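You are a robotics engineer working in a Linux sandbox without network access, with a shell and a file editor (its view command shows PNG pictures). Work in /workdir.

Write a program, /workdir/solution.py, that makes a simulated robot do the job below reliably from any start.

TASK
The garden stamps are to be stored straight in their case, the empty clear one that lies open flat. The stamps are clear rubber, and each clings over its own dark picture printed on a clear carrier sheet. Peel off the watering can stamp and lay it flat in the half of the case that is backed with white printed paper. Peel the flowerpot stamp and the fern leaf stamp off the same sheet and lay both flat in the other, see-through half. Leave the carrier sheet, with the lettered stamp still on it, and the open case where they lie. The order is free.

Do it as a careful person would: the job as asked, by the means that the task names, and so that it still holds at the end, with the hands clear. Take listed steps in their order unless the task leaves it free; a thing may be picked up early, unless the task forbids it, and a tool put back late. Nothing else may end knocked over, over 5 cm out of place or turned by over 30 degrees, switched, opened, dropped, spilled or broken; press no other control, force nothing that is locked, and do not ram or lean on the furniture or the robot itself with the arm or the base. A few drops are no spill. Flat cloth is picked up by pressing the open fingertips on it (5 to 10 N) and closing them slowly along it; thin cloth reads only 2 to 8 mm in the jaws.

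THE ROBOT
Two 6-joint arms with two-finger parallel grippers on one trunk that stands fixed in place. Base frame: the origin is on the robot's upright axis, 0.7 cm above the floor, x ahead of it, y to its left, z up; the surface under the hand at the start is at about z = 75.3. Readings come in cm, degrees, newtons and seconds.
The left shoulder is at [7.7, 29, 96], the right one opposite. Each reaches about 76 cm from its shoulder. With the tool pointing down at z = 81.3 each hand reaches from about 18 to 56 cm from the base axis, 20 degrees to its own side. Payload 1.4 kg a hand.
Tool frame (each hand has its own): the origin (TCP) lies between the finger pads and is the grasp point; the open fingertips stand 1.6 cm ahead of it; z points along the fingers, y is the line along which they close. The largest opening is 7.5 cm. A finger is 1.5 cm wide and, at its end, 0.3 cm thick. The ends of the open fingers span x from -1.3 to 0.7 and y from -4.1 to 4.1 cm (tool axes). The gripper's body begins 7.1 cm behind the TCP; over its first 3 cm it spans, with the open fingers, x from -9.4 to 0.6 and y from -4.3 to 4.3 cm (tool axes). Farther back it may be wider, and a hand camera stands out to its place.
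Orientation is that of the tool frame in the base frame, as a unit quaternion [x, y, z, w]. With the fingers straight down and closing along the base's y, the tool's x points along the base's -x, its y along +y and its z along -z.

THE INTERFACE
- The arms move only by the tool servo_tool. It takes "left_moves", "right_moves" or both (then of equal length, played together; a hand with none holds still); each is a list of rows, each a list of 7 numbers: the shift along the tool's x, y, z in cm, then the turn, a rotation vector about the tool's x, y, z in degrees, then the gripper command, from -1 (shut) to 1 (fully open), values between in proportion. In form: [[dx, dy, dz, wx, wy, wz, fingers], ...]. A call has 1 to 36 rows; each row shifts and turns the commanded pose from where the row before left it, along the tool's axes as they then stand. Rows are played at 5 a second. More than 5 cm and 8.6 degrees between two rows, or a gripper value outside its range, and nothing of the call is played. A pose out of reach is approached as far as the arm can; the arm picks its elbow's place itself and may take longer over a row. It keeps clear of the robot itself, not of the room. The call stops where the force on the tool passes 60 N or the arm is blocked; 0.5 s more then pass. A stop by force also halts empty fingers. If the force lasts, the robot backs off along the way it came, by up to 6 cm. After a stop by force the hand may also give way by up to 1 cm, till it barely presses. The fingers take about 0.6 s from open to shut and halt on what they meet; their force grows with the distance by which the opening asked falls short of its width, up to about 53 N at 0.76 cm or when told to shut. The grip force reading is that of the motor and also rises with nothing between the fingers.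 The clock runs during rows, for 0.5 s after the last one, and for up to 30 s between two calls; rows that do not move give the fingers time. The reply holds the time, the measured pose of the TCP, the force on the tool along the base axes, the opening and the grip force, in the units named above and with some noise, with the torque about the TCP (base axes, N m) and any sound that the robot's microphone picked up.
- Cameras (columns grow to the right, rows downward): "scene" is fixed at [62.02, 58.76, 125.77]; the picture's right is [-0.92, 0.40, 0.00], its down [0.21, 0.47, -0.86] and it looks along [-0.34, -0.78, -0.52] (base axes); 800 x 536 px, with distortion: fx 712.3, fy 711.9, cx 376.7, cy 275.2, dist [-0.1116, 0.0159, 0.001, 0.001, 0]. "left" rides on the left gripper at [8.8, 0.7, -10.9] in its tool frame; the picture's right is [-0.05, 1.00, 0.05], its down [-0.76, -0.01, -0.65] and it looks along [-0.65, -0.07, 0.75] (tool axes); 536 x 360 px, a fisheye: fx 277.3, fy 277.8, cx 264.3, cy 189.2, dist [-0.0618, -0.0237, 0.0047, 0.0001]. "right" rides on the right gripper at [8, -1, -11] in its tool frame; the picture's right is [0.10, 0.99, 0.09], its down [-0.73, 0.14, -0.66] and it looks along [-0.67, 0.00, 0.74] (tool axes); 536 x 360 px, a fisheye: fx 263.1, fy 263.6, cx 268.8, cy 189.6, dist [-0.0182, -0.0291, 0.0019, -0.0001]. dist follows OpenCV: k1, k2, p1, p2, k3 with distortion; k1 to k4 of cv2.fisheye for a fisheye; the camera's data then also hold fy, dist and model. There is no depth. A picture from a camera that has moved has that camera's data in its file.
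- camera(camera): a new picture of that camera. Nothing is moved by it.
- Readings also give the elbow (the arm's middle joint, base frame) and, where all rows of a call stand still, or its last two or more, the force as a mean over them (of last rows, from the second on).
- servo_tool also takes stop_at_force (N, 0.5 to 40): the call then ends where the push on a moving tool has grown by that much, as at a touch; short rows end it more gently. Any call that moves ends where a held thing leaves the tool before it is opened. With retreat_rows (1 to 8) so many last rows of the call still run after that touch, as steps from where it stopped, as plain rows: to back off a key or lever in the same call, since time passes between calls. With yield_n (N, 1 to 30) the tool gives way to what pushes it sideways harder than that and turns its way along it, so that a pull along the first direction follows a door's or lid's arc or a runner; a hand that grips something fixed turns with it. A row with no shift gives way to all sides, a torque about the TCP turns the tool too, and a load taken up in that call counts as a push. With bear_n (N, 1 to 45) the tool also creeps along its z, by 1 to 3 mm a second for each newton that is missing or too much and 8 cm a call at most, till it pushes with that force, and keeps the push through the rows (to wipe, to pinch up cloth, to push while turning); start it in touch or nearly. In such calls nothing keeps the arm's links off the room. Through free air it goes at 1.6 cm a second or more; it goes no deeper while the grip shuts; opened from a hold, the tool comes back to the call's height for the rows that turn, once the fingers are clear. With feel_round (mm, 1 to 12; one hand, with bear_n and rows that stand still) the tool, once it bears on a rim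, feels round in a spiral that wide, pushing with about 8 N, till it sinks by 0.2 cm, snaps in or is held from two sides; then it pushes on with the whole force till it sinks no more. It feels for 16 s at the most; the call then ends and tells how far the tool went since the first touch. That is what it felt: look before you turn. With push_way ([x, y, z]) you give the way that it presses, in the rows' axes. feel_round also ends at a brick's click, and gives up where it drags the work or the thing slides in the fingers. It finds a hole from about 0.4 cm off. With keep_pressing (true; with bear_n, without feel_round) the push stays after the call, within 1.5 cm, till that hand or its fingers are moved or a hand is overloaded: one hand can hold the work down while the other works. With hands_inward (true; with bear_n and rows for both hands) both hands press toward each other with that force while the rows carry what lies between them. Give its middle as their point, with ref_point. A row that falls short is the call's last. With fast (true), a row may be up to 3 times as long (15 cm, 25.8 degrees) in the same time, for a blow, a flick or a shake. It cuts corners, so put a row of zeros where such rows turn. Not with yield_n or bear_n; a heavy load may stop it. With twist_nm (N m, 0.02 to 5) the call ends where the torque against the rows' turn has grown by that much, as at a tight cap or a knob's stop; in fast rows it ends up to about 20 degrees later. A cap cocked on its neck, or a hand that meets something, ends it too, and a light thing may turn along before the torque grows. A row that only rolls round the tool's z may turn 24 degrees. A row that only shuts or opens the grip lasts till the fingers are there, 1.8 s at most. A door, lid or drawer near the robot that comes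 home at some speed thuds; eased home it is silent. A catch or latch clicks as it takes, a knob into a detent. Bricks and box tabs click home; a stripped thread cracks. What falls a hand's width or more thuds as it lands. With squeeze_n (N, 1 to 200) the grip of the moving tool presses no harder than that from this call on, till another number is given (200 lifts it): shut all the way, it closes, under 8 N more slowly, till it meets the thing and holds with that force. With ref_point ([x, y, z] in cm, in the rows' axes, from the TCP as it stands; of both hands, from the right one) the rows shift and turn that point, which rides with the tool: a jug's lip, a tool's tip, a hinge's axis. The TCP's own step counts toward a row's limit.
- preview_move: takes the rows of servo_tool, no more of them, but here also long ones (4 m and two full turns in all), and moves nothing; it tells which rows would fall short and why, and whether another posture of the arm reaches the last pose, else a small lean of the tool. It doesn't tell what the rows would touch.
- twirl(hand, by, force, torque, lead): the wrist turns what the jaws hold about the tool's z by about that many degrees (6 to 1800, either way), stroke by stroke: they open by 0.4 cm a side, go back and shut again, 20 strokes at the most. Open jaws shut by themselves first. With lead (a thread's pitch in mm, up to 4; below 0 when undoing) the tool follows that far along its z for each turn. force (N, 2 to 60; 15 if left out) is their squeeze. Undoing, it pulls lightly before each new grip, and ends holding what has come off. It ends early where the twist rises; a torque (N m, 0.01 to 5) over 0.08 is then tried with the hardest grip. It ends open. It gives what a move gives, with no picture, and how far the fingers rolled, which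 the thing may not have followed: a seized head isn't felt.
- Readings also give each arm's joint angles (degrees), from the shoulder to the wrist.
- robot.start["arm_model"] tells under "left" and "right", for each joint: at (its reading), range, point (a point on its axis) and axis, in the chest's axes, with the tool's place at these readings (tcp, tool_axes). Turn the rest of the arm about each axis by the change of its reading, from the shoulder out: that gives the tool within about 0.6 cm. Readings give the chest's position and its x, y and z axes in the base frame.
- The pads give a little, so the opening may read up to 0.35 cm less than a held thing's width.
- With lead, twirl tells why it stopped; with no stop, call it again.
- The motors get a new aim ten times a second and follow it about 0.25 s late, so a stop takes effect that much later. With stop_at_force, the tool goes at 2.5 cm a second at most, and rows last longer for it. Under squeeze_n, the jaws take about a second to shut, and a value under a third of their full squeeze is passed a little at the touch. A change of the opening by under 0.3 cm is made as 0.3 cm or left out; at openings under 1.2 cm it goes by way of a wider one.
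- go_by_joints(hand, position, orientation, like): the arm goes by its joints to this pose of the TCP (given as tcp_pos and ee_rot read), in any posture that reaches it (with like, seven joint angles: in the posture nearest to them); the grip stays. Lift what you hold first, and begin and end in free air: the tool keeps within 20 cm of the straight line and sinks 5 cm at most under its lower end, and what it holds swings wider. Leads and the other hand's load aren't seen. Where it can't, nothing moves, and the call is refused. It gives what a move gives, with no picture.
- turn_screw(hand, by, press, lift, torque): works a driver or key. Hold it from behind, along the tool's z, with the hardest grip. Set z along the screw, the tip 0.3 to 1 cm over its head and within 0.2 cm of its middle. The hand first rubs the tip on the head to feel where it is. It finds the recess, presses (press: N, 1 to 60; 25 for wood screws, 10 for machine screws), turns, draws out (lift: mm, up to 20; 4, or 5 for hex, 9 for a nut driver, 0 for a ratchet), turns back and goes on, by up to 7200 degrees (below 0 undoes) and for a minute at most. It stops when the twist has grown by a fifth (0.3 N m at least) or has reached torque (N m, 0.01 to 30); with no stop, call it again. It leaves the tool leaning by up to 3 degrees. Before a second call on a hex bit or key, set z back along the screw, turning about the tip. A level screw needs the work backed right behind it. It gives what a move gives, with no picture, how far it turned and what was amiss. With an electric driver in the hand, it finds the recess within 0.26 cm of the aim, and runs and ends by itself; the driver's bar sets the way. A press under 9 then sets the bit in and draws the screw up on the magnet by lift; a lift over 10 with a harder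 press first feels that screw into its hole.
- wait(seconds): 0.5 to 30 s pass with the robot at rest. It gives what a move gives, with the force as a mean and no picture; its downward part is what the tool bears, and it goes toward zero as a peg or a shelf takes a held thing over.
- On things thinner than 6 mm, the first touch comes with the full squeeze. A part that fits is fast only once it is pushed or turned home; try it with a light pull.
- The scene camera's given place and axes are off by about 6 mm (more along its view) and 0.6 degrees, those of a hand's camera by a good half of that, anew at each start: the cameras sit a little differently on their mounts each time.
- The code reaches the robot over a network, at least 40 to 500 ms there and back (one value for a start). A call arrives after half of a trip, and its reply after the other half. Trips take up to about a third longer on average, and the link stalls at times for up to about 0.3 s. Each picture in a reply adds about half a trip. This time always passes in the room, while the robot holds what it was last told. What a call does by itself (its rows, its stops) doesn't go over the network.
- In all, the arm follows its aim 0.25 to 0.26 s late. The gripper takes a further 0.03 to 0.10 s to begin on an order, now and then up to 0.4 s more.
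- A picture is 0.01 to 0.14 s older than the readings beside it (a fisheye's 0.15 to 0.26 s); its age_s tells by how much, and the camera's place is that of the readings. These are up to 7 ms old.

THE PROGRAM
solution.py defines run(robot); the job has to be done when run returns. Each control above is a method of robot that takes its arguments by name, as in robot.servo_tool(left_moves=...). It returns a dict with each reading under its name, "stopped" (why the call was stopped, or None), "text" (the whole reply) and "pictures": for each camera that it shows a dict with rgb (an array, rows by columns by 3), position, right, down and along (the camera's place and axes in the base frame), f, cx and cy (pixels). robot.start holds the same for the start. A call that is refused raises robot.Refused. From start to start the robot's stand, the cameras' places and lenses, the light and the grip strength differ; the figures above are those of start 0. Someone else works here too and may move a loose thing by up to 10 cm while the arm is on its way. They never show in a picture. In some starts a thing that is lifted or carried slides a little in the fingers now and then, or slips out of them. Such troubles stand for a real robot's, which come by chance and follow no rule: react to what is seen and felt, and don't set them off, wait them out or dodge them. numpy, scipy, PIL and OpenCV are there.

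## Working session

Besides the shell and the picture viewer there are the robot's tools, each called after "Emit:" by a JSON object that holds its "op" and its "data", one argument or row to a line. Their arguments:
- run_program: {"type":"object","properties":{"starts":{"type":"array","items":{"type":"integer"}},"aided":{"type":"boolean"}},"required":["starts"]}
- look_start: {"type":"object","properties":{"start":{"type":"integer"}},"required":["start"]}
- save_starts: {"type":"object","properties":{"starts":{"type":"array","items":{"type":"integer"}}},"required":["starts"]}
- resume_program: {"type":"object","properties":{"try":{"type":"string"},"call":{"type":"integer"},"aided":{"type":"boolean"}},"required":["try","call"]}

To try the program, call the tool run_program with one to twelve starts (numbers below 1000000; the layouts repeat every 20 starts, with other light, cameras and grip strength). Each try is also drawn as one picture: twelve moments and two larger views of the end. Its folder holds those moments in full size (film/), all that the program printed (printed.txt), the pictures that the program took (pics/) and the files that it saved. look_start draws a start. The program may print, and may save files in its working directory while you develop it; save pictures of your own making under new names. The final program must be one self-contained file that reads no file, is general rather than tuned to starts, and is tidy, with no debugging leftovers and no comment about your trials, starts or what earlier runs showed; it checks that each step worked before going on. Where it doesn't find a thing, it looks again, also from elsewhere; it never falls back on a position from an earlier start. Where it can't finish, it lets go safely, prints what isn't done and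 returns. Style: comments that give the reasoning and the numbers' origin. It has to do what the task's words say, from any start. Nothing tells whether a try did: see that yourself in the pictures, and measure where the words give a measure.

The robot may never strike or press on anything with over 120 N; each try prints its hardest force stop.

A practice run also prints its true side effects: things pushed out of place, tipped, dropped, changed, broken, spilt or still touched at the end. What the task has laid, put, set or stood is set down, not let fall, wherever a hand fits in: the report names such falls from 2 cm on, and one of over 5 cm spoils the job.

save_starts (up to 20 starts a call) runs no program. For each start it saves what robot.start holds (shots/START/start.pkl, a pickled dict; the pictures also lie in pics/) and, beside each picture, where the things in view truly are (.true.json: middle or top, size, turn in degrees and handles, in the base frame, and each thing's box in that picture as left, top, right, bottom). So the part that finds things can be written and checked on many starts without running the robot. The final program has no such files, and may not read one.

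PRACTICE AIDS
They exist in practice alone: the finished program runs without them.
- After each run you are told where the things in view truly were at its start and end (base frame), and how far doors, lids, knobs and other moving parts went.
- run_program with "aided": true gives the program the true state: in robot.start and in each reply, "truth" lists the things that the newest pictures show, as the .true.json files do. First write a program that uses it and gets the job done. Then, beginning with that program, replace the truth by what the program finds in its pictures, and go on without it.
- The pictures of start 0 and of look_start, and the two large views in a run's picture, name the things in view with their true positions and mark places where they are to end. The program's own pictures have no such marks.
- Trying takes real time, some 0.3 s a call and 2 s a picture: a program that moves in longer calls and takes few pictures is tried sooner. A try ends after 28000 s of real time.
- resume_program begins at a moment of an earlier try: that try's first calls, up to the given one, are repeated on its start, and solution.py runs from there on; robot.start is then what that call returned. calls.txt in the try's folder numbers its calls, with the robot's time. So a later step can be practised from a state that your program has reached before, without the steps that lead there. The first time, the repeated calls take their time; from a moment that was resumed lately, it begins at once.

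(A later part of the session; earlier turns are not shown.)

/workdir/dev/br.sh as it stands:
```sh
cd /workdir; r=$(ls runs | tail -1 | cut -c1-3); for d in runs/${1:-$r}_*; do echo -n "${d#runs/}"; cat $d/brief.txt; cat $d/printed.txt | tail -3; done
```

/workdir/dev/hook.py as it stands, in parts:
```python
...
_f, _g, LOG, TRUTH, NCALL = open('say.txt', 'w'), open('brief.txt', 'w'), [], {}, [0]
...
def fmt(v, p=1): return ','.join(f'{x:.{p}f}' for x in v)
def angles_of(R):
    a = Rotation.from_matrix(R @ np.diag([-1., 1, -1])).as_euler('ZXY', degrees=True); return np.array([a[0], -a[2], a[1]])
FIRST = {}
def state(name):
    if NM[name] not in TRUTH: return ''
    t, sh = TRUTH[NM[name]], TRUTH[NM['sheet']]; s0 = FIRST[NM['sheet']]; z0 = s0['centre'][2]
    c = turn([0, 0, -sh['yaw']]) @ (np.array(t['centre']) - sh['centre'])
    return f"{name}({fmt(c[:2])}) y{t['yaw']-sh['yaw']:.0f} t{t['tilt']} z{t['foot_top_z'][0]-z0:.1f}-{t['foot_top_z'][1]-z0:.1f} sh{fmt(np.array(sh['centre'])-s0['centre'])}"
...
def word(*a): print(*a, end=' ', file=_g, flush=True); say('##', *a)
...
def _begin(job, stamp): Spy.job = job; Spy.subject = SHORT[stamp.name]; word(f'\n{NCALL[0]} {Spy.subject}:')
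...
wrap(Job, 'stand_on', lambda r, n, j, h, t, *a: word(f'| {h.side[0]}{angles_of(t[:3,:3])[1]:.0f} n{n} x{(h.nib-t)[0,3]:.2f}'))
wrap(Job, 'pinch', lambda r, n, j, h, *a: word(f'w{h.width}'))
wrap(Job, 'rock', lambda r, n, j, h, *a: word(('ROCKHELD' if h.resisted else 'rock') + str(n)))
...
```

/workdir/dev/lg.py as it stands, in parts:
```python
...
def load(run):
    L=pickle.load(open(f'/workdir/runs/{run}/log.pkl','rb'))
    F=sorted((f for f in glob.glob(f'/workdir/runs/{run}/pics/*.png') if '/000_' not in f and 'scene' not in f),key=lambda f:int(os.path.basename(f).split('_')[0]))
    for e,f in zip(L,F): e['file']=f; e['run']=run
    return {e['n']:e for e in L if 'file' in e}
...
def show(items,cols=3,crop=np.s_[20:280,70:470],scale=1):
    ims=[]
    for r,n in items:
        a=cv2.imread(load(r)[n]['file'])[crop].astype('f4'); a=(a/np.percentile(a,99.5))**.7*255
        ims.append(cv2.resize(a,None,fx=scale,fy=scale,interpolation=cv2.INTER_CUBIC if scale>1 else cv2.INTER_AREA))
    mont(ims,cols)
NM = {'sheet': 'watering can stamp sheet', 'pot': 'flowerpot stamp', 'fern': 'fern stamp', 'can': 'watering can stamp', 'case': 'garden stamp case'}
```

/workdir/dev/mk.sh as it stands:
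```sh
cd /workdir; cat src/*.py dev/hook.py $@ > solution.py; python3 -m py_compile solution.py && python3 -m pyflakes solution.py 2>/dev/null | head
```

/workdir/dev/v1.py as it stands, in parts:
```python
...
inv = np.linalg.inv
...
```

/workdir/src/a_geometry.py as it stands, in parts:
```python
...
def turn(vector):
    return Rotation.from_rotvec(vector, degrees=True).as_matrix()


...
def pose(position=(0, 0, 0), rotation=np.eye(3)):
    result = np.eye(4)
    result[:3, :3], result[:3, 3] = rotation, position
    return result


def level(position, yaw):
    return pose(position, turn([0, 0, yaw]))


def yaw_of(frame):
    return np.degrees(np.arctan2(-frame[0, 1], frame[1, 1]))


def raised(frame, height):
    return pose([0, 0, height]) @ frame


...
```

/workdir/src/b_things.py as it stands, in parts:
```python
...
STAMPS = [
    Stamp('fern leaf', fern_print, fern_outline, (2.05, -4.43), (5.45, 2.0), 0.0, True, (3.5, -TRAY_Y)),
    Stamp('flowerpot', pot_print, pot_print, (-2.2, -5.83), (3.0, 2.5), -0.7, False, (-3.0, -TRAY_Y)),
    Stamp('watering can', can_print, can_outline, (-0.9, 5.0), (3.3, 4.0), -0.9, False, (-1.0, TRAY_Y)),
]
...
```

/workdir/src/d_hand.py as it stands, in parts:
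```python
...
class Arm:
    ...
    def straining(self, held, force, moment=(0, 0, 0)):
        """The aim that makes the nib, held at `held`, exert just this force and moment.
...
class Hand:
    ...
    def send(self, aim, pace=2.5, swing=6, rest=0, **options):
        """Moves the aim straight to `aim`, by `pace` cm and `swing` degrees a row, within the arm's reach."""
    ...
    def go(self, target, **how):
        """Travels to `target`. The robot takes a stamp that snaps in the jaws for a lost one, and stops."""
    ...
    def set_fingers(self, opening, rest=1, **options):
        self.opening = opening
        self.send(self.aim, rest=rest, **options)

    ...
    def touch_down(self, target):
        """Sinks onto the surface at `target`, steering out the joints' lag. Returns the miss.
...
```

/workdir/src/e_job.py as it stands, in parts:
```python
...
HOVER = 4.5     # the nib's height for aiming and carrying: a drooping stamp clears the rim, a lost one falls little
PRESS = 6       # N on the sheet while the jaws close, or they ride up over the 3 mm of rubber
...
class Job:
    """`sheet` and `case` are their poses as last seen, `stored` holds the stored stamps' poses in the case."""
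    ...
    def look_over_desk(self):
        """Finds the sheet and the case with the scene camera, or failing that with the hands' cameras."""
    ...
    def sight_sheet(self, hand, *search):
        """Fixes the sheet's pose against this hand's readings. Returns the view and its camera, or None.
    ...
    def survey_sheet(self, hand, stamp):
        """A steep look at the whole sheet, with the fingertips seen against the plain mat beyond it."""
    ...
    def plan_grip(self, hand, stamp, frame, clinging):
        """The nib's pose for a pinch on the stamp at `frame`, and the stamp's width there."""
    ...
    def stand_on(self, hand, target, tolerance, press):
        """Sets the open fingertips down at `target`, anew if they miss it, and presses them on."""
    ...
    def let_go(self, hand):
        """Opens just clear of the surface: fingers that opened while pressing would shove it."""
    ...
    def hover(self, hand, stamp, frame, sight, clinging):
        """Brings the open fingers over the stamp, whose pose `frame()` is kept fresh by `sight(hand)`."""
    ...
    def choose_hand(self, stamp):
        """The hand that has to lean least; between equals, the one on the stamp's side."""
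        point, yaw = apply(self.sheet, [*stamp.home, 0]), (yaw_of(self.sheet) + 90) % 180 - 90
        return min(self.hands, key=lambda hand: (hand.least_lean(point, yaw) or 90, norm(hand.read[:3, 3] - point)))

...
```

```bash
cd /workdir && cat > dev/q.py <<'E'
exec(open('/workdir/dev/lg.py').read())
for d in sorted(glob.glob('/workdir/runs/01[789]_*')):
    run=os.path.basename(d)
    for n,e in load(run).items():
        for s in ('fern',):
            t=e['truth'].get(NM[s]); z0=e['truth'][NM['sheet']]['centre'][2]
            if t and t['foot_top_z'][1]-t['foot_top_z'][0]>0.7: print(run,n,s,'w',e['width'],'centre %.1f'%(t['centre'][2]-z0),np.round(np.array(t['foot_top_z'])-z0,1),'t',t['tilt'], 'nib %.1f'%((e['cam']@inv(e['mount']))[2,3]) if 'cam' in e else '')
E
python3 dev/q.py; cat runs/015_*/brief.txt | cut -c1-200 | head -30; ls runs | grep -E "^01[56]"; grep -h -i fern runs/016_*/brief.txt | cut -c1-200 | head -20
```

```text
017_start7 26 fern w 4.67 centre 4.0 [3.3 4.8] t 1 nib 3.2
017_start7 28 fern w 4.67 centre 4.9 [4.1 5.7] t 0 
017_start9 143 fern w 4.55 centre 5.4 [4.6 6.2] t 2 nib 4.6
017_start9 145 fern w 4.55 centre 4.4 [3.4 5.4] t 19 
018_start13 29 fern w 5.02 centre 0.7 [0.1 1.4] t 1 nib 0.1
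018_start13 31 fern w 5.02 centre 4.9 [4.2 5.5] t 2 
018_start16 32 fern w 4.62 centre 4.1 [3.1 5. ] t 17 nib 3.4
018_start16 34 fern w 4.62 centre 5.1 [4.1 6.2] t 23 
018_start17 51 fern w 4.58 centre 3.5 [2.7 4.4] t 3 nib 2.8
018_start17 53 fern w 4.58 centre 4.8 [3.8 5.8] t 17 
018_start5 52 fern w 7.49 centre 0.3 [-0.1  0.7] t 6 nib 8.5
018_start5 54 fern w 6.69 centre 0.3 [-0.1  0.7] t 6 nib 5.0
019_start1 45 fern w 4.62 centre 5.4 [4.6 6.2] t 0 nib 4.7
019_start1 47 fern w 4.62 centre 5.0 [4.2 5.8] t 1 
019_start3 298 fern w 3.53 centre 5.3 [4.3 6.3] t 1 
k 0
land [-1.34 -1.79]
== fern diag 4.83/9 > 4.83/16 4 0 z0.71 a22,50,1 e0.0,0.0,0.0 F-2,0,1 M0.1,-0.1,0.1 w4.03,0 st2.1,-4.4 t0 top0.4 sh-2.0,-1.4 STOP
land [-0.02 -0.04]
== fern mixed 5.38/14 > 5.13/16 333333 5 z-0.47 a10,38,-0 e5.9,3.1,6.7 F0,0,12 M0.3,-0.0,0.4 w5.08,17 st2.0,-4.4 t0 top0.3 sh0.2,0.1
land [-0.03 -0.13]
== fern slow 5.87/13 > 5.5/26 35 1 z0.57 a-1,37,0 e0.0,0.0,0.0 F-0,-0,-0 M0.0,0.0,-0.0 w4.99,0 st2.1,-3.9 t3 top1.5 sh0.1,-0.3 STOP
CARRY .1 w4.99,1 st-15.6,-6.0 t26 top2.7 sh0.1,-0.3
k 2
land [-0.15 -0.05]
== fern slow 5.65/4 5.51/17 > 5.45/57 33344569 7 z0.72 a-0,39,0 e-2.4,-0.8,-3.0 F-3,-2,-5 M-0.0,0.2,-0.0 w5.45,57 st2.1,-4.4 t1 top0.9 sh0.5,0.2
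land [-0.18  0.01]
== fern quick 5.74/5 5.51/17 > 5.45/58 35 1 z0.41 a-0,39,0 e-2.3,-0.8,-2.9 F-0,-1,-5 M0.0,0.2,0.0 w5.45,58 st2.1,-4.3 t0 top0.5 sh0.3,0.1
land [-0.04  0.11]
== fern slow12 5.71/3 5.51/18 > 5.51/12 33334464 7 z2.82 a-0,45,2 e0.0,0.0,0.0 F-0,-0,-0 M0.0,-0.0,0.0 w4.78,1 st4.1,-3.7 t4 top4.4 sh0.7,0.3 STOP
CARRY ,0.0 w4.7,1 st-15.8,-6.1 t30 top3.1 sh0.7,0.3
k 1
land [-0.43  0.05]
== fern mixed 5.07/0 4.77/0 4.47/0 4.1/2  z0.01 a10,37,-0 e-0.3,-0.1,-0.2 F-0,0,1 M0.0,0.0,-0.0 w4.1,2 st2.0,-4.4 t0 top0.3 sh0.1,0.0
land [-0.4   0.04]
== fern diag 4.84/8 > 4.79/15 434343 5 z-0.50 a20,38,1 e5.2,4.0,5.5 F-2,-2,12 M0.2,0.0,0.4 w4.76,16 st2.0,-4.4 t0 top0.3 sh0.0,0.0
land [-0.52  0.16]
== fern slow 5.75/5 > 5.47/41 3333333 6 z1.45 a-1,41,3 e0.0,0.0,0.0 F0,1,0 M-0.0,0.0,0.0 w4.98,0 st2.1,-4.4 t0 top0.3 sh0.5,0.4 STOP
land [-0.34 -0.02]
== fern slow12 5.68/6 5.52/15 > 5.52/15 3333 3 z0.85 a-0,39,1 e0.0,0.0,0.0 F0,-0,0 M-0.1,0.1,-0.0 w4.91,0 st2.1,-4.4 t0 top0.3 sh0.0,0.0 STOP
land [-0.45  0.01]
== fern quick 5.66/2 5.52/15 > 5.46/52 36 1 z1.85 a-1,41,3 e0.0,0.0,0.0 F1,-1,0 M-0.0,0.0,0.0 w4.79,0 st2.0,-4.4 t1 top0.6 sh0.5,0.3 STOP
015_start0
015_start7
015_start8
016_start7
016_start8
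016_start9
== fern mid 5.68/5 5.51/15 > 5.51/23 328
== fern slow 5.6/0 5.31/0 5.0/0 4.7/0 
== fern mid 5.6/0 5.31/0 5.0/0 4.7/0 
== fern quick 5.6/0 5.31/0 5.0/0 4.7/0 
== fern quick 5.59/0 5.33/1 5.03/1 4.66/2 
== fern slow 5.62/0 5.33/1 5.0/2 4.7/2 
== fern mid 5.59/1 5.29/0 5.0/0 4.66/0 
```

```bash
cd /workdir && c() { sed -E 's/ a[-0-9.]+,/ a/; s/ e[-0-9.]+,[-0-9.]+,/ ez/; s/ F[-0-9]+,[-0-9]+,/ Fz/; s/stopped.*/STOP/'; }; grep -E "^(24[6-9]|25[0-9]|29[2-7]) " runs/019_start3/say.txt | c; echo; grep -E "^(3[0-2]|4[1-4]) " runs/019_start1/say.txt | c; echo;  grep -E "^(2[7-9]|3[0-4]) " runs/019_start17/say.txt | c; echo; grep -E "^(2[7-9]|3[0-4]) " runs/019_start3/say.txt | c;  echo; grep -E "^(5[0-9]|6[0-4]) " runs/019_start2/say.txt | c
```

```text
246 r pinch 50.72,-10.11,75.92 a14.1,0.5 ez0.8 Fz4 w5.47,28 fern(2.1,-3.8) y-2 t0 z0.0-0.3 sh-0.2,-1.2,0.0
247 r pinch 50.72,-10.11,75.92 a14.1,0.5 ez0.8 Fz4 w5.47,28 fern(2.1,-3.8) y-2 t0 z0.0-0.3 sh-0.2,-1.2,0.0
248 r pinch 50.72,-10.11,75.92 a14.1,0.5 ez0.8 Fz3 w5.47,28 fern(2.1,-3.8) y-2 t0 z0.0-0.3 sh-0.2,-1.2,0.0
249 r pinch 50.72,-10.11,75.92 a14.1,0.5 ez0.8 Fz3 w5.47,28 fern(2.1,-3.8) y-2 t0 z0.0-0.3 sh-0.2,-1.2,0.0
250 r pinch 50.72,-10.11,75.92 a14.1,0.5 ez0.8 Fz4 w5.47,28 fern(2.1,-3.8) y-2 t0 z0.0-0.3 sh-0.2,-1.2,0.0
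251 r draw_up 50.79,-10.07,76.02 a14.2,0.5 ez-0.9 Fz0 w5.47,28 fern(2.1,-3.8) y-2 t0 z0.0-0.3 sh-0.2,-1.2,0.0
252 r draw_up 50.81,-10.09,76.06 a14.2,0.5 ez-1.4 Fz-2 w5.47,28 fern(2.1,-3.8) y-2 t0 z0.0-0.3 sh-0.2,-1.2,0.0
253 r draw_up 50.84,-10.16,76.09 a14.2,0.5 ez-1.8 Fz-2 w5.48,29 fern(2.1,-3.8) y-2 t0 z0.0-0.3 sh-0.2,-1.2,0.0
254 r draw_up 50.74,-10.27,76.25 a13.9,0.4 ez-2.2 Fz-6 w5.47,28 fern(2.1,-3.8) y-1 t0 z0.1-0.4 sh-0.3,-1.3,0.1
255 r draw_up 50.63,-10.34,76.97 a13.4,0.0 ez-1.9 Fz-3 w5.46,27 fern(2.1,-3.7) y-2 t1 z0.9-1.2 sh-0.4,-1.4,0.9
256 r draw_up 50.62,-10.27,77.10 a13.4,0.0 ez-2.3 Fz-5 w5.46,27 fern(2.1,-3.7) y-2 t1 z1.0-1.3 sh-0.4,-1.4,1.0
257 r draw_up 50.60,-10.23,77.57 a13.4,0.0 ez-2.4 Fz-5 w5.47,28 fern(2.1,-3.8) y-2 t1 z1.4-1.8 sh-0.4,-1.3,1.5
258 r draw_up 50.61,-10.21,78.16 a13.2,-0.1 ez-2.3 Fz-4 w5.47,28 fern(2.1,-3.8) y-2 t1 z2.0-2.4 sh-0.4,-1.3,2.1
292 r pinch 50.48,-10.33,76.09 a13.4,0.0 ez1.0 Fz3 w5.46,28 fern(2.1,-3.7) y-1 t1 z0.1-0.5 sh-0.3,-1.5,0.1
293 r draw_up 50.64,-10.29,76.17 a13.3,0.1 ez-0.6 Fz0 w5.46,29 fern(2.1,-3.8) y-1 t1 z0.1-0.5 sh-0.2,-1.4,0.1
294 r draw_up 50.66,-10.33,76.21 a13.3,0.1 ez-1.1 Fz-2 w5.46,28 fern(2.1,-3.8) y-1 t1 z0.1-0.5 sh-0.2,-1.4,0.1
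295 r draw_up 50.73,-10.32,76.70 a13.2,0.0 ez0.0 Fz-1 w3.53,1 fern(2.3,-3.7) y-2 t1 z0.8-2.7 sh-0.2,-1.4,0.1 STOP
296 r pick_up 50.01,-10.53,79.54 a12.6,-0.4 ez-1.0 Fz-3 w3.53,0 fern(1.6,-4.1) y-2 t2 z3.6-5.5 sh-0.2,-1.4,0.1
297 r lay_down 35.95,-11.75,80.25 a12.1,0.0 ez-0.3 Fz-1 w3.53,1 fern(-12.2,-6.3) y-4 t1 z4.4-6.4 sh-0.2,-1.4,0.1

30 r draw_up 51.39,-0.23,78.70 a16.1,0.4 ez-1.3 Fz-3 w5.46,32 fern(2.1,-4.4) y0 t2 z1.4-1.8 sh0.0,0.0,1.5
31 r draw_up 51.35,-0.26,79.23 a16.0,0.5 ez-1.3 Fz-3 w5.46,32 fern(2.1,-4.4) y1 t3 z2.0-2.4 sh0.0,0.0,2.1
41 r rock 51.18,-0.53,77.15 a16.1,-0.1 ez1.4 Fz3 w5.48,32 fern(2.0,-4.4) y0 t0 z0.1-0.4 sh-0.1,-0.2,0.1
42 r rock 51.18,-0.03,77.22 a15.5,1.3 ez0.3 Fz2 w5.46,32 fern(2.1,-4.4) y0 t0 z0.1-0.4 sh0.0,0.0,0.1
43 r rock 51.22,0.03,77.33 a15.4,1.4 ez0.0 Fz0 w4.62,0 fern(2.1,-4.3) y0 t0 z0.1-1.7 sh0.0,0.1,0.1 STOP
44 r peel 51.38,-0.09,81.86 a15.7,1.0 ez0.3 Fz-1 w4.62,1 fern(2.1,-4.5) y0 t0 z4.7-6.3 sh0.0,0.1,0.1

27 r pinch 64.55,-4.27,75.42 a42.2,0.4 ez4.3 Fz6 w5.5,28 fern(2.0,-4.4) y0 t0 z0.1-0.4 sh0.2,0.0,0.1
28 r draw_up 64.67,-4.25,75.72 a42.7,0.5 ez-1.3 Fz-2 w5.47,27 fern(2.0,-4.4) y0 t0 z0.1-0.4 sh0.1,0.0,0.1
29 r draw_up 64.68,-4.25,75.86 a42.5,0.5 ez-1.7 Fz-2 w5.47,27 fern(2.0,-4.4) y0 t0 z0.2-0.5 sh0.1,0.0,0.2
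30 r draw_up 64.66,-4.31,75.95 a42.3,0.4 ez-2.1 Fz-4 w5.47,28 fern(2.0,-4.4) y0 t0 z0.3-0.6 sh0.1,0.0,0.3
31 r draw_up 64.58,-4.32,76.12 a42.2,0.3 ez-2.4 Fz-3 w5.47,27 fern(2.0,-4.5) y0 t1 z0.4-0.7 sh0.0,0.0,0.4
32 r draw_up 64.51,-4.30,76.12 a42.2,0.3 ez-2.9 Fz-3 w5.47,26 fern(2.0,-4.4) y0 t1 z0.4-0.8 sh0.0,-0.1,0.4
33 r draw_up 65.17,-3.97,78.22 a43.6,1.3 ez0.0 Fz0 w4.61,0 fern(2.0,-3.6) y2 t0 z0.1-0.4 sh-0.2,-0.3,0.1 STOP
34 r peel 64.43,-4.48,79.24 a41.6,-0.2 ez-0.7 Fz-2 w4.61,0 fern(2.0,-3.6) y2 t0 z0.1-0.4 sh-0.2,-0.3,0.1

27 r pinch 50.46,-9.67,75.92 a13.2,0.4 ez2.0 Fz7 w5.5,28 fern(2.1,-4.4) y0 t0 z0.0-0.3 sh0.0,0.0,0.0
28 r draw_up 50.48,-9.60,76.23 a13.1,0.4 ez-0.4 Fz-1 w5.48,27 fern(2.1,-4.4) y0 t0 z0.2-0.5 sh0.0,0.0,0.2
29 r draw_up 50.50,-9.63,76.15 a13.1,0.4 ez-1.0 Fz-3 w5.48,26 fern(2.1,-4.4) y0 t0 z0.1-0.4 sh0.0,0.0,0.1
30 r draw_up 50.49,-9.67,76.53 a13.0,0.3 ez-1.1 Fz-3 w5.46,26 fern(2.1,-4.4) y0 t1 z0.4-0.7 sh0.0,0.0,0.4
31 r draw_up 50.48,-9.65,76.63 a12.9,0.3 ez-1.5 Fz-5 w5.46,26 fern(2.1,-4.4) y0 t1 z0.5-0.8 sh0.0,0.0,0.5
32 r draw_up 50.22,-9.69,76.74 a12.3,-0.1 ez-1.9 Fz-4 w5.46,26 fern(2.2,-4.4) y0 t1 z0.6-0.9 sh-0.3,-0.1,0.6
33 r draw_up 50.43,-9.54,77.79 a12.9,0.2 ez0.0 Fz0 w4.61,0 fern(2.0,-3.7) y-1 t0 z0.0-0.3 sh-0.3,-0.4,0.0 STOP
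34 r peel 50.19,-9.79,79.53 a13.0,-0.1 ez-0.9 Fz-1 w4.61,0 fern(2.0,-3.7) y-1 t0 z0.0-0.3 sh-0.3,-0.4,0.0

50 r pinch 65.40,-0.61,76.03 a44.2,0.2 ez4.9 Fz7 w5.48,27 fern(2.0,-4.4) y0 t0 z0.0-0.3 sh0.0,0.0,0.0
51 r pinch 65.40,-0.61,76.03 a44.2,0.2 ez4.9 Fz6 w5.48,27 fern(2.0,-4.4) y0 t0 z0.0-0.3 sh0.0,0.0,0.0
52 r pinch 65.40,-0.61,76.03 a44.2,0.2 ez4.9 Fz7 w5.48,27 fern(2.0,-4.4) y0 t0 z0.0-0.3 sh0.0,0.0,0.0
53 r draw_up 65.48,-0.71,76.49 a44.4,0.3 ez-1.3 Fz-1 w5.48,28 fern(2.0,-4.4) y0 t0 z0.2-0.5 sh-0.1,-0.1,0.2
54 r draw_up 65.47,-0.69,76.62 a44.4,0.3 ez-1.7 Fz-2 w5.48,28 fern(2.0,-4.4) y0 t0 z0.3-0.6 sh-0.1,-0.1,0.3
55 r draw_up 65.46,-0.73,76.63 a44.3,0.1 ez-2.2 Fz-2 w5.48,27 fern(2.0,-4.4) y0 t0 z0.3-0.5 sh-0.1,-0.1,0.2
56 r draw_up 65.39,-0.76,76.86 a44.0,0.0 ez-2.5 Fz-3 w5.48,27 fern(2.0,-4.4) y0 t1 z0.5-0.8 sh-0.2,-0.1,0.5
57 r draw_up 65.27,-0.80,76.98 a43.8,-0.1 ez-2.9 Fz-3 w5.48,26 fern(2.0,-4.4) y0 t1 z0.6-0.9 sh-0.3,-0.2,0.6
58 r draw_up 65.27,-0.85,77.14 a43.6,-0.1 ez-3.2 Fz-4 w5.48,27 fern(2.0,-4.4) y0 t1 z0.7-1.0 sh-0.3,-0.2,0.7
59 r draw_up 65.24,-0.87,77.47 a43.6,-0.1 ez-3.4 Fz-5 w5.48,27 fern(2.0,-4.4) y0 t2 z1.0-1.4 sh-0.4,-0.2,1.1
60 r draw_up 65.25,-0.91,77.92 a43.6,-0.1 ez-3.4 Fz-6 w5.45,26 fern(2.0,-4.4) y0 t2 z1.4-1.8 sh-0.4,-0.2,1.5
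62 r draw_up 64.73,-0.80,76.52 a42.6,-0.1 ez0.0 Fz0 w4.7,0 fern(2.0,-4.1) y-1 t2 z0.0-0.4 sh-1.2,-0.8,0.0 STOP
63 r peel 65.22,-0.74,80.03 a43.5,-0.1 ez-0.6 Fz-1 w4.7,0 fern(2.0,-4.1) y-1 t2 z0.0-0.4 sh-1.2,-0.8,0.0
```

```bash
cd /workdir; cat > dev/x2.py <<'E'

def rel(name='fern'):
    t, sh = TRUTH[NM[name]], TRUTH[NM['sheet']]
    c = turn([0, 0, -sh['yaw']]) @ (np.array(t['centre']) - sh['centre'])
    return level([c[0], c[1], 0], (t['yaw'] - sh['yaw'] + 90) % 180 - 90)
def zr(name='fern'):
    z0 = FIRST[NM['sheet']]['centre'][2]; return np.array(TRUTH[NM[name]]['foot_top_z']) - z0
def note(h, foot):
    word(f"[{angles_of(h.read[:3,:3])[2]-angles_of(foot[:3,:3])[2]:.1f}d {h.read[2,3]-foot[2,3]:.1f}z {zr()[0]:.1f}-{zr()[1]:.1f} w{h.width:.1f}]".replace('0.', '.'))
def close_to(h, opening, S):
    for step in np.linspace(h.opening, opening, int((h.opening - opening) / 0.32) + 1)[1:]: h.set_fingers(step, squeeze_n=S)
def roll(sign, S, P, final=3.3):
    def trial(job, h):
        foot = h.read; heading = turn([0, 0, yaw_of(foot)]); close_to(h, 4.65, S); h.set_fingers(4.65); word(f'w{h.width}')
        for M in (30, 45, 60, 75, 90, 110, 130):
            if not h.resisted: break
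            h.send(h.arm.straining(foot, (0, 0, -P), heading @ [sign * M, 0, 0]), pace=0.25, swing=1); note(h, foot)
        h.send(h.arm.straining(foot, (0, 0, -6)), pace=0.4, swing=1.5); word('back'); note(h, foot)
        close_to(h, final, S); note(h, foot)
    trial.__name__ = f'roll{sign},S{S},P{P}'; return trial
def lift(S, final=3.3):
    def trial(job, h):
        foot = h.read; close_to(h, 4.65, S); h.set_fingers(4.65); word(f'w{h.width}')
        for z in np.arange(0, 2.6, .5):
            if not h.resisted or h.read[2, 3] > foot[2, 3] + 1.2: break
            h.send(raised(foot, z), pace=0.25); note(h, foot)
        h.send(h.arm.straining(foot, (0, 0, -6)), pace=0.4, swing=1.5); word('back'); note(h, foot)
        close_to(h, final, S); note(h, foot)
    trial.__name__ = f'lift,S{S}'; return trial
def harness(robot, plans):
    job = Job(robot); st = STAMPS[0]; _begin(job, st)
    job.look_over_desk(); h = job.choose_hand(st); job.survey_sheet(h, st)
    x = FIRST[NM['fern']]['centre'][0]
    for trial in plans(x):
        p = rel() if norm(rel()[:2, 3] - st.home) > .15 else pose([*st.home, 0])
        word('\n', NCALL[0], trial.__name__, fmt(p[:2, 3]))
        if p[1, 3] > -4: p = pose([0, -.3, 0]) @ p
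        target, width, before = job.hover(h, st, lambda: job.sheet @ p, job.sight_sheet, True)
        job.stand_on(h, target, .15, PRESS)
        trial(job, h)
        if h.resisted: word('STUCK'); job.let_go(h); continue
        h.go(raised(target, HOVER), pace=0.6, rest=2); job.sight_sheet(h)
        held = zr()[0] > 1; word('OK' if held else 'LOST', state('fern').split()[0], state('fern').split()[-1])
        if held:
            target = job.plan_grip(h, st, job.sheet @ pose([2.05, -5, 0]), True)[0]
            h.go(raised(target, 3)); h.touch_down(target); job.let_go(h); job.sight_sheet(h)
        target = job.plan_grip(h, st, job.sheet @ rel(), True)[0]
        h.opening = .6; h.go(raised(target, 3), rest=3); h.touch_down(raised(target, .3))
        h.send(h.arm.straining(h.read, (0, 0, -8)), pace=0.3, rest=3); h.go(raised(target, HOVER), pace=0.8)
E
cat > dev/x3.py <<'E'
def _run(robot):
    T = [roll(-1, 12, 6), roll(1, 12, 6), lift(4), roll(-1, 30, 10), roll(1, 30, 10), roll(-1, 6, 6)]
    harness(robot, lambda x: T if x < 50 else T[1:] + T[:1] if x < 62 else T[3:] + T[:3])
E
sh dev/mk.sh dev/x2.py dev/x3.py
```

```text
(no output)
```

Emit:
{"op": "run_program", "data": {
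  "starts": [5,6,17],
  "aided": true
}}

```text
start 5: the program ran to its end; ended at 522 s after 321 calls; force stops 0; side effects: none; picture: runs/020_start5/film.png
truly, at the start (base frame, cm): watering can stamp middle [44.5, 0.4, 76.2], turned -5.0 degrees; garden stamp case cover tray top [27.0, 3.9, 76.1], turned -95.0 degrees; flowerpot stamp middle [41.6, -10.2, 76.2], turned -5.0 degrees; garden stamp case base tray top [25.6, -10.9, 76.1], turned -95.0 degrees; fern stamp middle [45.9, -9.2, 76.2], turned -5.0 degrees; garden stamp case middle [25.6, -11.0, 76.2], turned -95.0 degrees; watering can stamp sheet middle [44.3, -4.6, 76.0], turned -5.0 degrees; thank-you stamp middle [44.3, -4.0, 76.2], turned -5.0 degrees; garden stamp case spine middle [26.3, -3.4, 75.9], turned to 90.0 degrees (shut 0.0, open 90.0); garden stamp case sleeve middle [27.0, 4.1, 75.9], turned to -0.0 degrees (shut 0.0, open 5.0); garden stamp case lid middle [27.1, 4.5, 76.1], turned to 90.0 degrees (shut 0.0, open 90.0); tea stamp case spine middle [59.6, -32.2, 77.2], turned to -0.0 degrees (shut 0.0, open 90.0); desk mat middle [61.5, -6.2, 75.9], turned -95.0 degrees; cardstock sheet middle [53.5, 35.2, 75.9], its own corners [[44.9, 42.1, 75.9], [44.1, 29.4, 75.9], [62.2, 28.3, 75.9], [62.9, 41.0, 75.9]], 100% lying open; tea stamp case sleeve middle [59.0, -38.8, 77.9], turned to -0.0 degrees (shut 0.0, open 5.0); tea stamp case lid middle [58.9, -39.3, 77.7], turned to -0.0 degrees (shut 0.0, open 90.0)
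truly, at the end (base frame, cm): watering can stamp middle [43.3, -1.0, 76.2], turned -5.0 degrees; garden stamp case cover tray top [27.0, 3.9, 76.1], turned -95.0 degrees; flowerpot stamp middle [40.5, -11.6, 76.2], turned -5.0 degrees; garden stamp case base tray top [25.6, -10.9, 76.1], turned -95.0 degrees; fern stamp middle [43.8, -11.5, 76.2], turned -5.0 degrees; watering can stamp sheet middle [43.2, -6.0, 76.1], turned -5.0 degrees; thank-you stamp middle [43.2, -5.4, 76.2], turned -5.0 degrees; desk mat middle [60.4, -7.5, 75.9], turned -95.0 degrees; garden stamp case middle [25.6, -11.0, 76.2], turned -95.0 degrees; garden stamp case spine middle [26.3, -3.4, 75.9], turned to 90.0 degrees (shut 0.0, open 90.0); moth stamp middle [65.4, -14.0, 76.2], turned -97.0 degrees; garden stamp case sleeve middle [27.0, 4.1, 75.9], turned to -0.0 degrees (shut 0.0, open 5.0); garden stamp case lid middle [27.1, 4.5, 76.1], turned to 90.0 degrees (shut 0.0, open 90.0); tea stamp case spine middle [59.6, -32.2, 77.2], turned to -0.0 degrees (shut 0.0, open 90.0); best-wishes stamp middle [70.0, -14.6, 76.2], turned -97.0 degrees; daisy stamp sheet middle [70.2, -14.6, 76.0], turned -97.0 degrees
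truly, parts that move: garden stamp case spine turns from 0 (shut) to 90 (open) degrees: 90 at the start, 90 to 90 on the way, 90 at the end; garden stamp case sleeve turns from 0 (shut) to 5 (open) degrees: -0 at the start, -0 to -0 on the way, -0 at the end; garden stamp case lid turns from 0 (shut) to 90 (open) degrees: 90 at the start, 90 to 90 on the way, 90 at the end; tea stamp case spine turns from 0 (shut) to 90 (open) degrees: -0 at the start, -0 to -0 on the way, -0 at the end; tea stamp case sleeve turns from 0 (shut) to 5 (open) degrees: -0 at the start, -0 to -0 on the way, -0 at the end; tea stamp case lid turns from 0 (shut) to 90 (open) degrees: -0 at the start, -0 to -0 on the way, -0 at the end

start 6: the program ran to its end; ended at 489 s after 303 calls; force stops 0; side effects: none; picture: runs/020_start6/film.png
truly, at the start (base frame, cm): watering can stamp middle [58.0, -1.4, 76.9], turned 1.0 degrees; garden stamp case cover tray top [40.2, 0.0, 76.8], turned -89.0 degrees; flowerpot stamp middle [56.3, -12.3, 76.9], turned 1.0 degrees; garden stamp case base tray top [40.6, -14.9, 76.8], turned -89.0 degrees; fern stamp middle [60.5, -10.8, 76.9], turned 1.0 degrees; garden stamp case lid middle [40.2, 0.6, 76.8], turned to 90.0 degrees (shut 0.0, open 90.0); garden stamp case sleeve middle [40.2, 0.1, 76.6], turned to -0.0 degrees (shut 0.0, open 5.0); garden stamp case middle [40.6, -15.0, 76.9], turned -89.0 degrees; garden stamp case spine middle [40.4, -7.4, 76.7], turned to 90.0 degrees (shut 0.0, open 90.0); thank-you stamp middle [58.4, -5.8, 76.9], turned 1.0 degrees; watering can stamp sheet middle [58.4, -6.4, 76.8], turned 1.0 degrees; cardstock sheet middle [62.7, 18.7, 76.6], its own corners [[53.9, 25.3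, 76.6], [53.5, 12.6, 76.6], [71.6, 12.1, 76.6], [71.9, 24.8, 76.6]], 100% lying open; cardstock sheet middle [62.8, 34.2, 76.6], its own corners [[53.4, 40.0, 76.6], [54.2, 27.3, 76.6], [72.3, 28.4, 76.6], [71.5, 41.1, 76.6]], 100% lying open
truly, at the end (base frame, cm): watering can stamp middle [57.5, -1.3, 76.9], turned 1.0 degrees; garden stamp case cover tray top [40.2, 0.0, 76.8], turned -89.0 degrees; flowerpot stamp middle [55.8, -12.2, 76.9], turned 1.0 degrees; garden stamp case base tray top [40.6, -14.9, 76.8], turned -89.0 degrees; fern stamp middle [59.3, -10.6, 76.9], turned 2.0 degrees; watering can stamp sheet middle [57.9, -6.3, 76.8], turned 1.0 degrees; thank-you stamp middle [57.9, -5.7, 76.9], turned 1.0 degrees; desk mat middle [75.2, -6.0, 76.6], turned -89.0 degrees; garden stamp case spine middle [40.4, -7.4, 76.7], turned to 90.0 degrees (shut 0.0, open 90.0); garden stamp case middle [40.6, -15.0, 76.9], turned -89.0 degrees; garden stamp case sleeve middle [40.2, 0.1, 76.6], turned to -0.0 degrees (shut 0.0, open 5.0); garden stamp case lid middle [40.2, 0.6, 76.8], turned to 90.0 degrees (shut 0.0, open 90.0); daisy stamp sheet middle [85.7, -12.3, 76.8], turned -91.0 degrees; tea stamp case spine middle [76.8, -32.0, 77.9], turned to -0.0 degrees (shut 0.0, open 90.0); cardstock sheet middle [62.7, 18.7, 76.6], its own corners [[53.9, 25.3, 76.6], [53.5, 12.6, 76.6], [71.6, 12.1, 76.6], [71.9, 24.8, 76.6]], 100% lying open; tea stamp case sleeve middle [77.0, -38.7, 78.6], turned to -0.0 degrees (shut 0.0, open 5.0)
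truly, parts that move: garden stamp case lid turns from 0 (shut) to 90 (open) degrees: 90 at the start, 90 to 90 on the way, 90 at the end; garden stamp case sleeve turns from 0 (shut) to 5 (open) degrees: -0 at the start, -0 to -0 on the way, -0 at the end; garden stamp case spine turns from 0 (shut) to 90 (open) degrees: 90 at the start, 90 to 90 on the way, 90 at the end; tea stamp case spine turns from 0 (shut) to 90 (open) degrees: -0 at the start, -0 to -0 on the way, -0 at the end; tea stamp case sleeve turns from 0 (shut) to 5 (open) degrees: -0 at the start, -0 to -0 on the way, -0 at the end

start 17: the program ran to its end; ended at 603 s after 293 calls; force stops 0; side effects: stamp fern is still touched; picture: runs/020_start17/film.png
truly, at the start (base frame, cm): watering can stamp middle [62.7, 5.3, 75.7], turned -4.0 degrees; garden stamp case cover tray top [45.1, 8.5, 75.6], turned -94.0 degrees; flowerpot stamp middle [59.9, -5.3, 75.7], turned -4.0 degrees; garden stamp case base tray top [44.0, -6.3, 75.6], turned -94.0 degrees; fern stamp middle [64.3, -4.2, 75.7], turned -4.0 degrees; garden stamp case middle [44.0, -6.5, 75.7], turned -94.0 degrees; garden stamp case spine middle [44.6, 1.2, 75.4], turned to 90.0 degrees (shut 0.0, open 90.0); garden stamp case lid middle [45.2, 9.2, 75.6], turned to 90.0 degrees (shut 0.0, open 90.0); garden stamp case sleeve middle [45.1, 8.7, 75.4], turned to -0.0 degrees (shut 0.0, open 5.0); watering can stamp sheet middle [62.5, 0.3, 75.5], turned -4.0 degrees; thank-you stamp middle [62.6, 0.9, 75.7], turned -4.0 degrees
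truly, at the end (base frame, cm): watering can stamp middle [59.8, 4.2, 75.7], turned -4.0 degrees; garden stamp case cover tray top [45.1, 8.5, 75.6], turned -94.0 degrees; flowerpot stamp middle [57.2, -6.4, 75.7], turned -4.0 degrees; garden stamp case base tray top [44.0, -6.3, 75.6], turned -94.0 degrees; fern stamp middle [59.0, -6.6, 79.2], turned -2.0 degrees; watering can stamp sheet middle [59.8, -0.8, 75.6], turned -4.0 degrees; thank-you stamp middle [59.8, -0.2, 75.7], turned -4.0 degrees; garden stamp case middle [44.0, -6.5, 75.7], turned -94.0 degrees; garden stamp case spine middle [44.6, 1.2, 75.4], turned to 90.0 degrees (shut 0.0, open 90.0); desk mat middle [77.1, -1.8, 75.4], turned -94.0 degrees; garden stamp case sleeve middle [45.1, 8.7, 75.4], turned to -0.0 degrees (shut 0.0, open 5.0); garden stamp case lid middle [45.2, 9.2, 75.6], turned to 90.0 degrees (shut 0.0, open 90.0); moth stamp middle [82.1, -8.5, 75.7], turned -96.0 degrees; best-wishes stamp middle [86.7, -8.9, 75.7], turned -96.0 degrees; tea stamp case spine middle [78.3, -27.0, 76.7], turned to -0.0 degrees (shut 0.0, open 90.0); daisy stamp sheet middle [86.9, -9.0, 75.5], turned -96.0 degrees
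truly, parts that move: garden stamp case spine turns from 0 (shut) to 90 (open) degrees: 90 at the start, 90 to 90 on the way, 90 at the end; garden stamp case lid turns from 0 (shut) to 90 (open) degrees: 90 at the start, 90 to 90 on the way, 90 at the end; garden stamp case sleeve turns from 0 (shut) to 5 (open) degrees: -0 at the start, -0 to -0 on the way, -0 at the end; tea stamp case spine turns from 0 (shut) to 90 (open) degrees: -0 at the start, -0 to -0 on the way, -0 at the end; tea stamp case sleeve turns from 0 (shut) to 5 (open) degrees: -0 at the start, -0 to -0 on the way, -0 at the end
```

```bash
cd /workdir && sh dev/br.sh
```

```text
020_start17
0 fern: cal0.06 
 6 roll-1,S30,P10 2.0,-4.4 | r42 n31 x0.14 w5.5 [-.4d -.2z .1-.4 w5.5] [-.5d -.2z .1-.4 w5.5] [-.7d -.2z .1-.4 w5.5] [-.9d -.3z .1-.4 w5.5] [-1.0d -.3z .1-.4 w5.5] LEFT@52:trial [-.6d .4z .4-2.0 w4.6] LEFT@53:trial back [-1.1d .2z .2-1.8 w4.6] [-1.1d .2z .3-2.3 w3.1] OK fern(1.8,-4.3) sh0.4,-0.2,0.1 open z6.0-6.7 
 84 roll1,S30,P10 3.1,-4.9 | r44 n11 x-0.01 w5.47 [.4d -.2z .0-.3 w5.4] [.6d -.2z .0-.3 w5.4] [1.1d -.2z .0-.4 w5.4] [1.4d -.1z .0-.4 w5.3] LEFT@109:trial [3.3d .5z .0-.4 w4.5] back [1.7d .2z .1-.3 w4.5] [1.2d .2z .0-.4 w3.3] LOST fern(3.0,-4.9) sh-0.5,0.2,0.1 
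 126 roll-1,S6,P6 3.0,-4.9 | r42 n12 x-0.17 w5.74 [-.2d .0z .1-.4 w5.5] [-.6d -.0z .1-.4 w5.5] [-1.0d -.0z .1-.4 w5.5] [-1.7d .0z .1-.9 w5.4] LEFT@152:trial [-1.2d .5z .3-2.0 w4.6] back [-.5d .0z .1-1.7 w4.6] LEFT@155:close_to [-.4d .3z .3-2.3 w3.1] OK fern(2.6,-4.7) sh-1.4,-0.2,0.1 open z6.6-7.4 
 184 roll-1,S12,P6 2.6,-5.0 | r38 n11 x-0.03 w5.14 [-.4d -.0z .0-.4 w5.1] back [-.0d .0z .0-.4 w5.1] [-.1d .0z .0-.4 w5.1] STUCK LEFT@211:let_go open z0.0-0.4 
 213 roll1,S12,P6 1.6,-5.2 | r36 n11 x-0.02 LEFT@231:close_to w4.49 back [.1d -.1z .2-1.8 w4.5] LEFT@237:close_to [.4d .2z .3-2.2 w3.3] OK fern(1.3,-5.2) sh-2.2,-0.9,0.1 open z0.0-0.4 
 264 lift,S4 0.9,-5.3 | r30 n10 x-0.12 w6.07 [-.2d .2z .2-1.8 w4.5] back [.1d .0z .2-1.8 w4.5] [.0d -.0z .2-1.8 w4.5] STUCK LEFT@290:let_go open z3.4-4.0 
END t4 z3.4-4.0 t0 z0.1-0.4 t0 z0.1-0.4 case 0.0,0.0,0.0 
 020_start5
0 fern: cal0.05 
 6 roll-1,S12,P6 2.0,-4.4 | r14 n12 x-0.02 w5.5 [-.2d -.0z .1-.4 w5.5] [-.2d -.0z .1-.4 w5.5] [-.4d -.0z .1-.4 w5.5] [-.5d .0z .1-.4 w5.5] [-.9d .0z .1-.9 w5.4] LEFT@33:trial [-.6d .1z .2-1.8 w4.5] back [-.5d -.0z .2-1.8 w4.5] [-.1d -.0z .3-2.3 w3.1] OK fern(1.6,-3.9) sh-0.2,-1.2,0.1 open z0.1-0.4 
 64 roll1,S12,P6 1.5,-5.8 | r14 n11 x-0.07 w5.5 [.1d .0z .1-.4 w5.5] [.2d .0z .1-.4 w5.5] [.6d .0z .1-.4 w5.5] [.8d -.0z .1-.4 w5.5] [.9d -.0z .1-.4 w5.5] [1.5d .0z .1-.4 w5.5] LEFT@91:trial [4.4d .2z -.1-1.7 w4.6] back [3.2d .1z -.1-1.8 w4.6] [3.4d .1z -.1-2.5 w3.3] OK fern(0.7,-5.5) sh-0.3,-1.3,0.1 open z0.1-0.7 
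 125 lift,S4 2.1,-4.7 | r14 n11 x-0.09 w5.86 [.6d .0z .1-.4 w5.8] [.6d .0z .1-.4 w5.8] [.1d .1z .1-.4 w5.5] LEFT@149:trial [-.0d .4z .1-.4 w4.5] back [-.0d .2z .1-.4 w4.5] [.5d .2z .1-.4 w3.5] LOST fern(2.1,-4.8) sh-0.5,-1.3,0.1 
 167 roll-1,S30,P10 2.0,-4.8 | r14 n11 x-0.08 w5.47 [.3d -.1z .1-.4 w5.5] [.3d -.1z .1-.4 w5.5] [.2d -.1z .1-.4 w5.5] [.1d -.1z .1-.4 w5.5] [-.0d -.1z .1-.4 w5.5] [-.4d -.1z .1-.4 w5.5] [-.9d -.1z .1-.4 w5.5] back [.2d -.0z .1-.4 w5.5] [.2d -.0z .1-.4 w5.5] STUCK LEFT@205:let_go open z0.1-0.4 
 205 roll1,S30,P10 2.0,-4.8 | r14 n21 x0.01 w4.64 back [.2d -.0z .2-1.7 w4.6] [.2d -.0z .3-2.3 w3.3] OK fern(1.8,-5.0) sh-0.9,-1.4,0.1 open z5.0-5.8 
 268 roll-1,S6,P6 1.4,-5.5 | r14 n12 x0.15 LEFT@288:close_to w4.61 back [.2d -.0z .1-1.7 w4.6] [.1d -.1z .3-2.3 w3.1] OK fern(0.9,-5.9) sh-1.0,-1.4,0.1 open z0.1-0.4 
END t0 z0.1-0.4 t0 z0.1-0.4 t0 z0.1-0.4 case 0.0,0.0,0.0 
 020_start6
0 fern: cal0.06 
 6 roll1,S12,P6 2.0,-4.4 | r28 n12 x-0.04 w5.5 [.4d -.0z .0-.3 w5.5] [.6d -.0z .0-.3 w5.5] [.6d -.0z .0-.3 w5.5] [.8d -.0z .0-.3 w5.5] [1.7d .0z .1-1.7 w4.5] LEFT@33:trial back [1.4d .1z .1-1.5 w4.9] [2.0d .2z .3-2.2 w3.3] OK fern(1.7,-4.5) sh0.0,0.0,0.0 open z5.3-6.0 
 66 lift,S4 2.0,-4.4 | r26 n10 x-0.32 w4.52 back [.3d .0z .0-.3 w4.5] LEFT@90:close_to [.3d .2z .0-.3 w3.2] LOST fern(1.3,-4.3) sh-0.3,0.1,0.0 
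 102 roll-1,S30,P10 1.2,-4.3 | r24 n40 x-0.40 w4.66 back [-.1d .0z .0-.3 w4.7] [-.1d .2z .0-.3 w3.4] LOST fern(1.3,-4.3) sh-0.4,0.1,0.0 
 168 roll1,S30,P10 1.3,-4.3 | r24 n10 x-0.33 w4.72 back [-.0d .1z .0-.3 w4.7] [-.0d .2z .0-.3 w3.3] LOST fern(1.3,-4.3) sh-0.4,0.1,0.0 
 205 roll-1,S6,P6 1.3,-4.3 | r24 n10 x-0.32 w4.59 back [.3d .1z .0-.3 w4.6] [-.0d .1z .0-.3 w3.4] LOST fern(1.3,-4.3) sh-0.5,0.1,0.0 
 243 roll-1,S12,P6 1.3,-4.3 | r24 n30 x-0.16 w5.49 [-.1d .0z .0-.3 w5.5] LEFT@284:trial [-.8d .3z .0-.3 w4.8] back [-.9d .1z .0-.3 w4.8] [-.2d .2z .0-.3 w3.3] LOST fern(1.3,-4.3) sh-0.5,0.1,0.0 
END t1 z0.0-0.3 t0 z0.0-0.3 t0 z0.0-0.3 case 0.0,0.0,0.0 
 
```

```bash
cd /workdir; cat > dev/q.py <<'E'
exec(open('/workdir/dev/lg.py').read())
show([('019_start1',141),('019_start1',149),('019_start1',217),('019_start17',665),('019_start2',627),('019_start3',384)],cols=2,crop=np.s_[0:220,110:430],scale=1.7)
E
python3 dev/q.py
```

```text
(no output)
```

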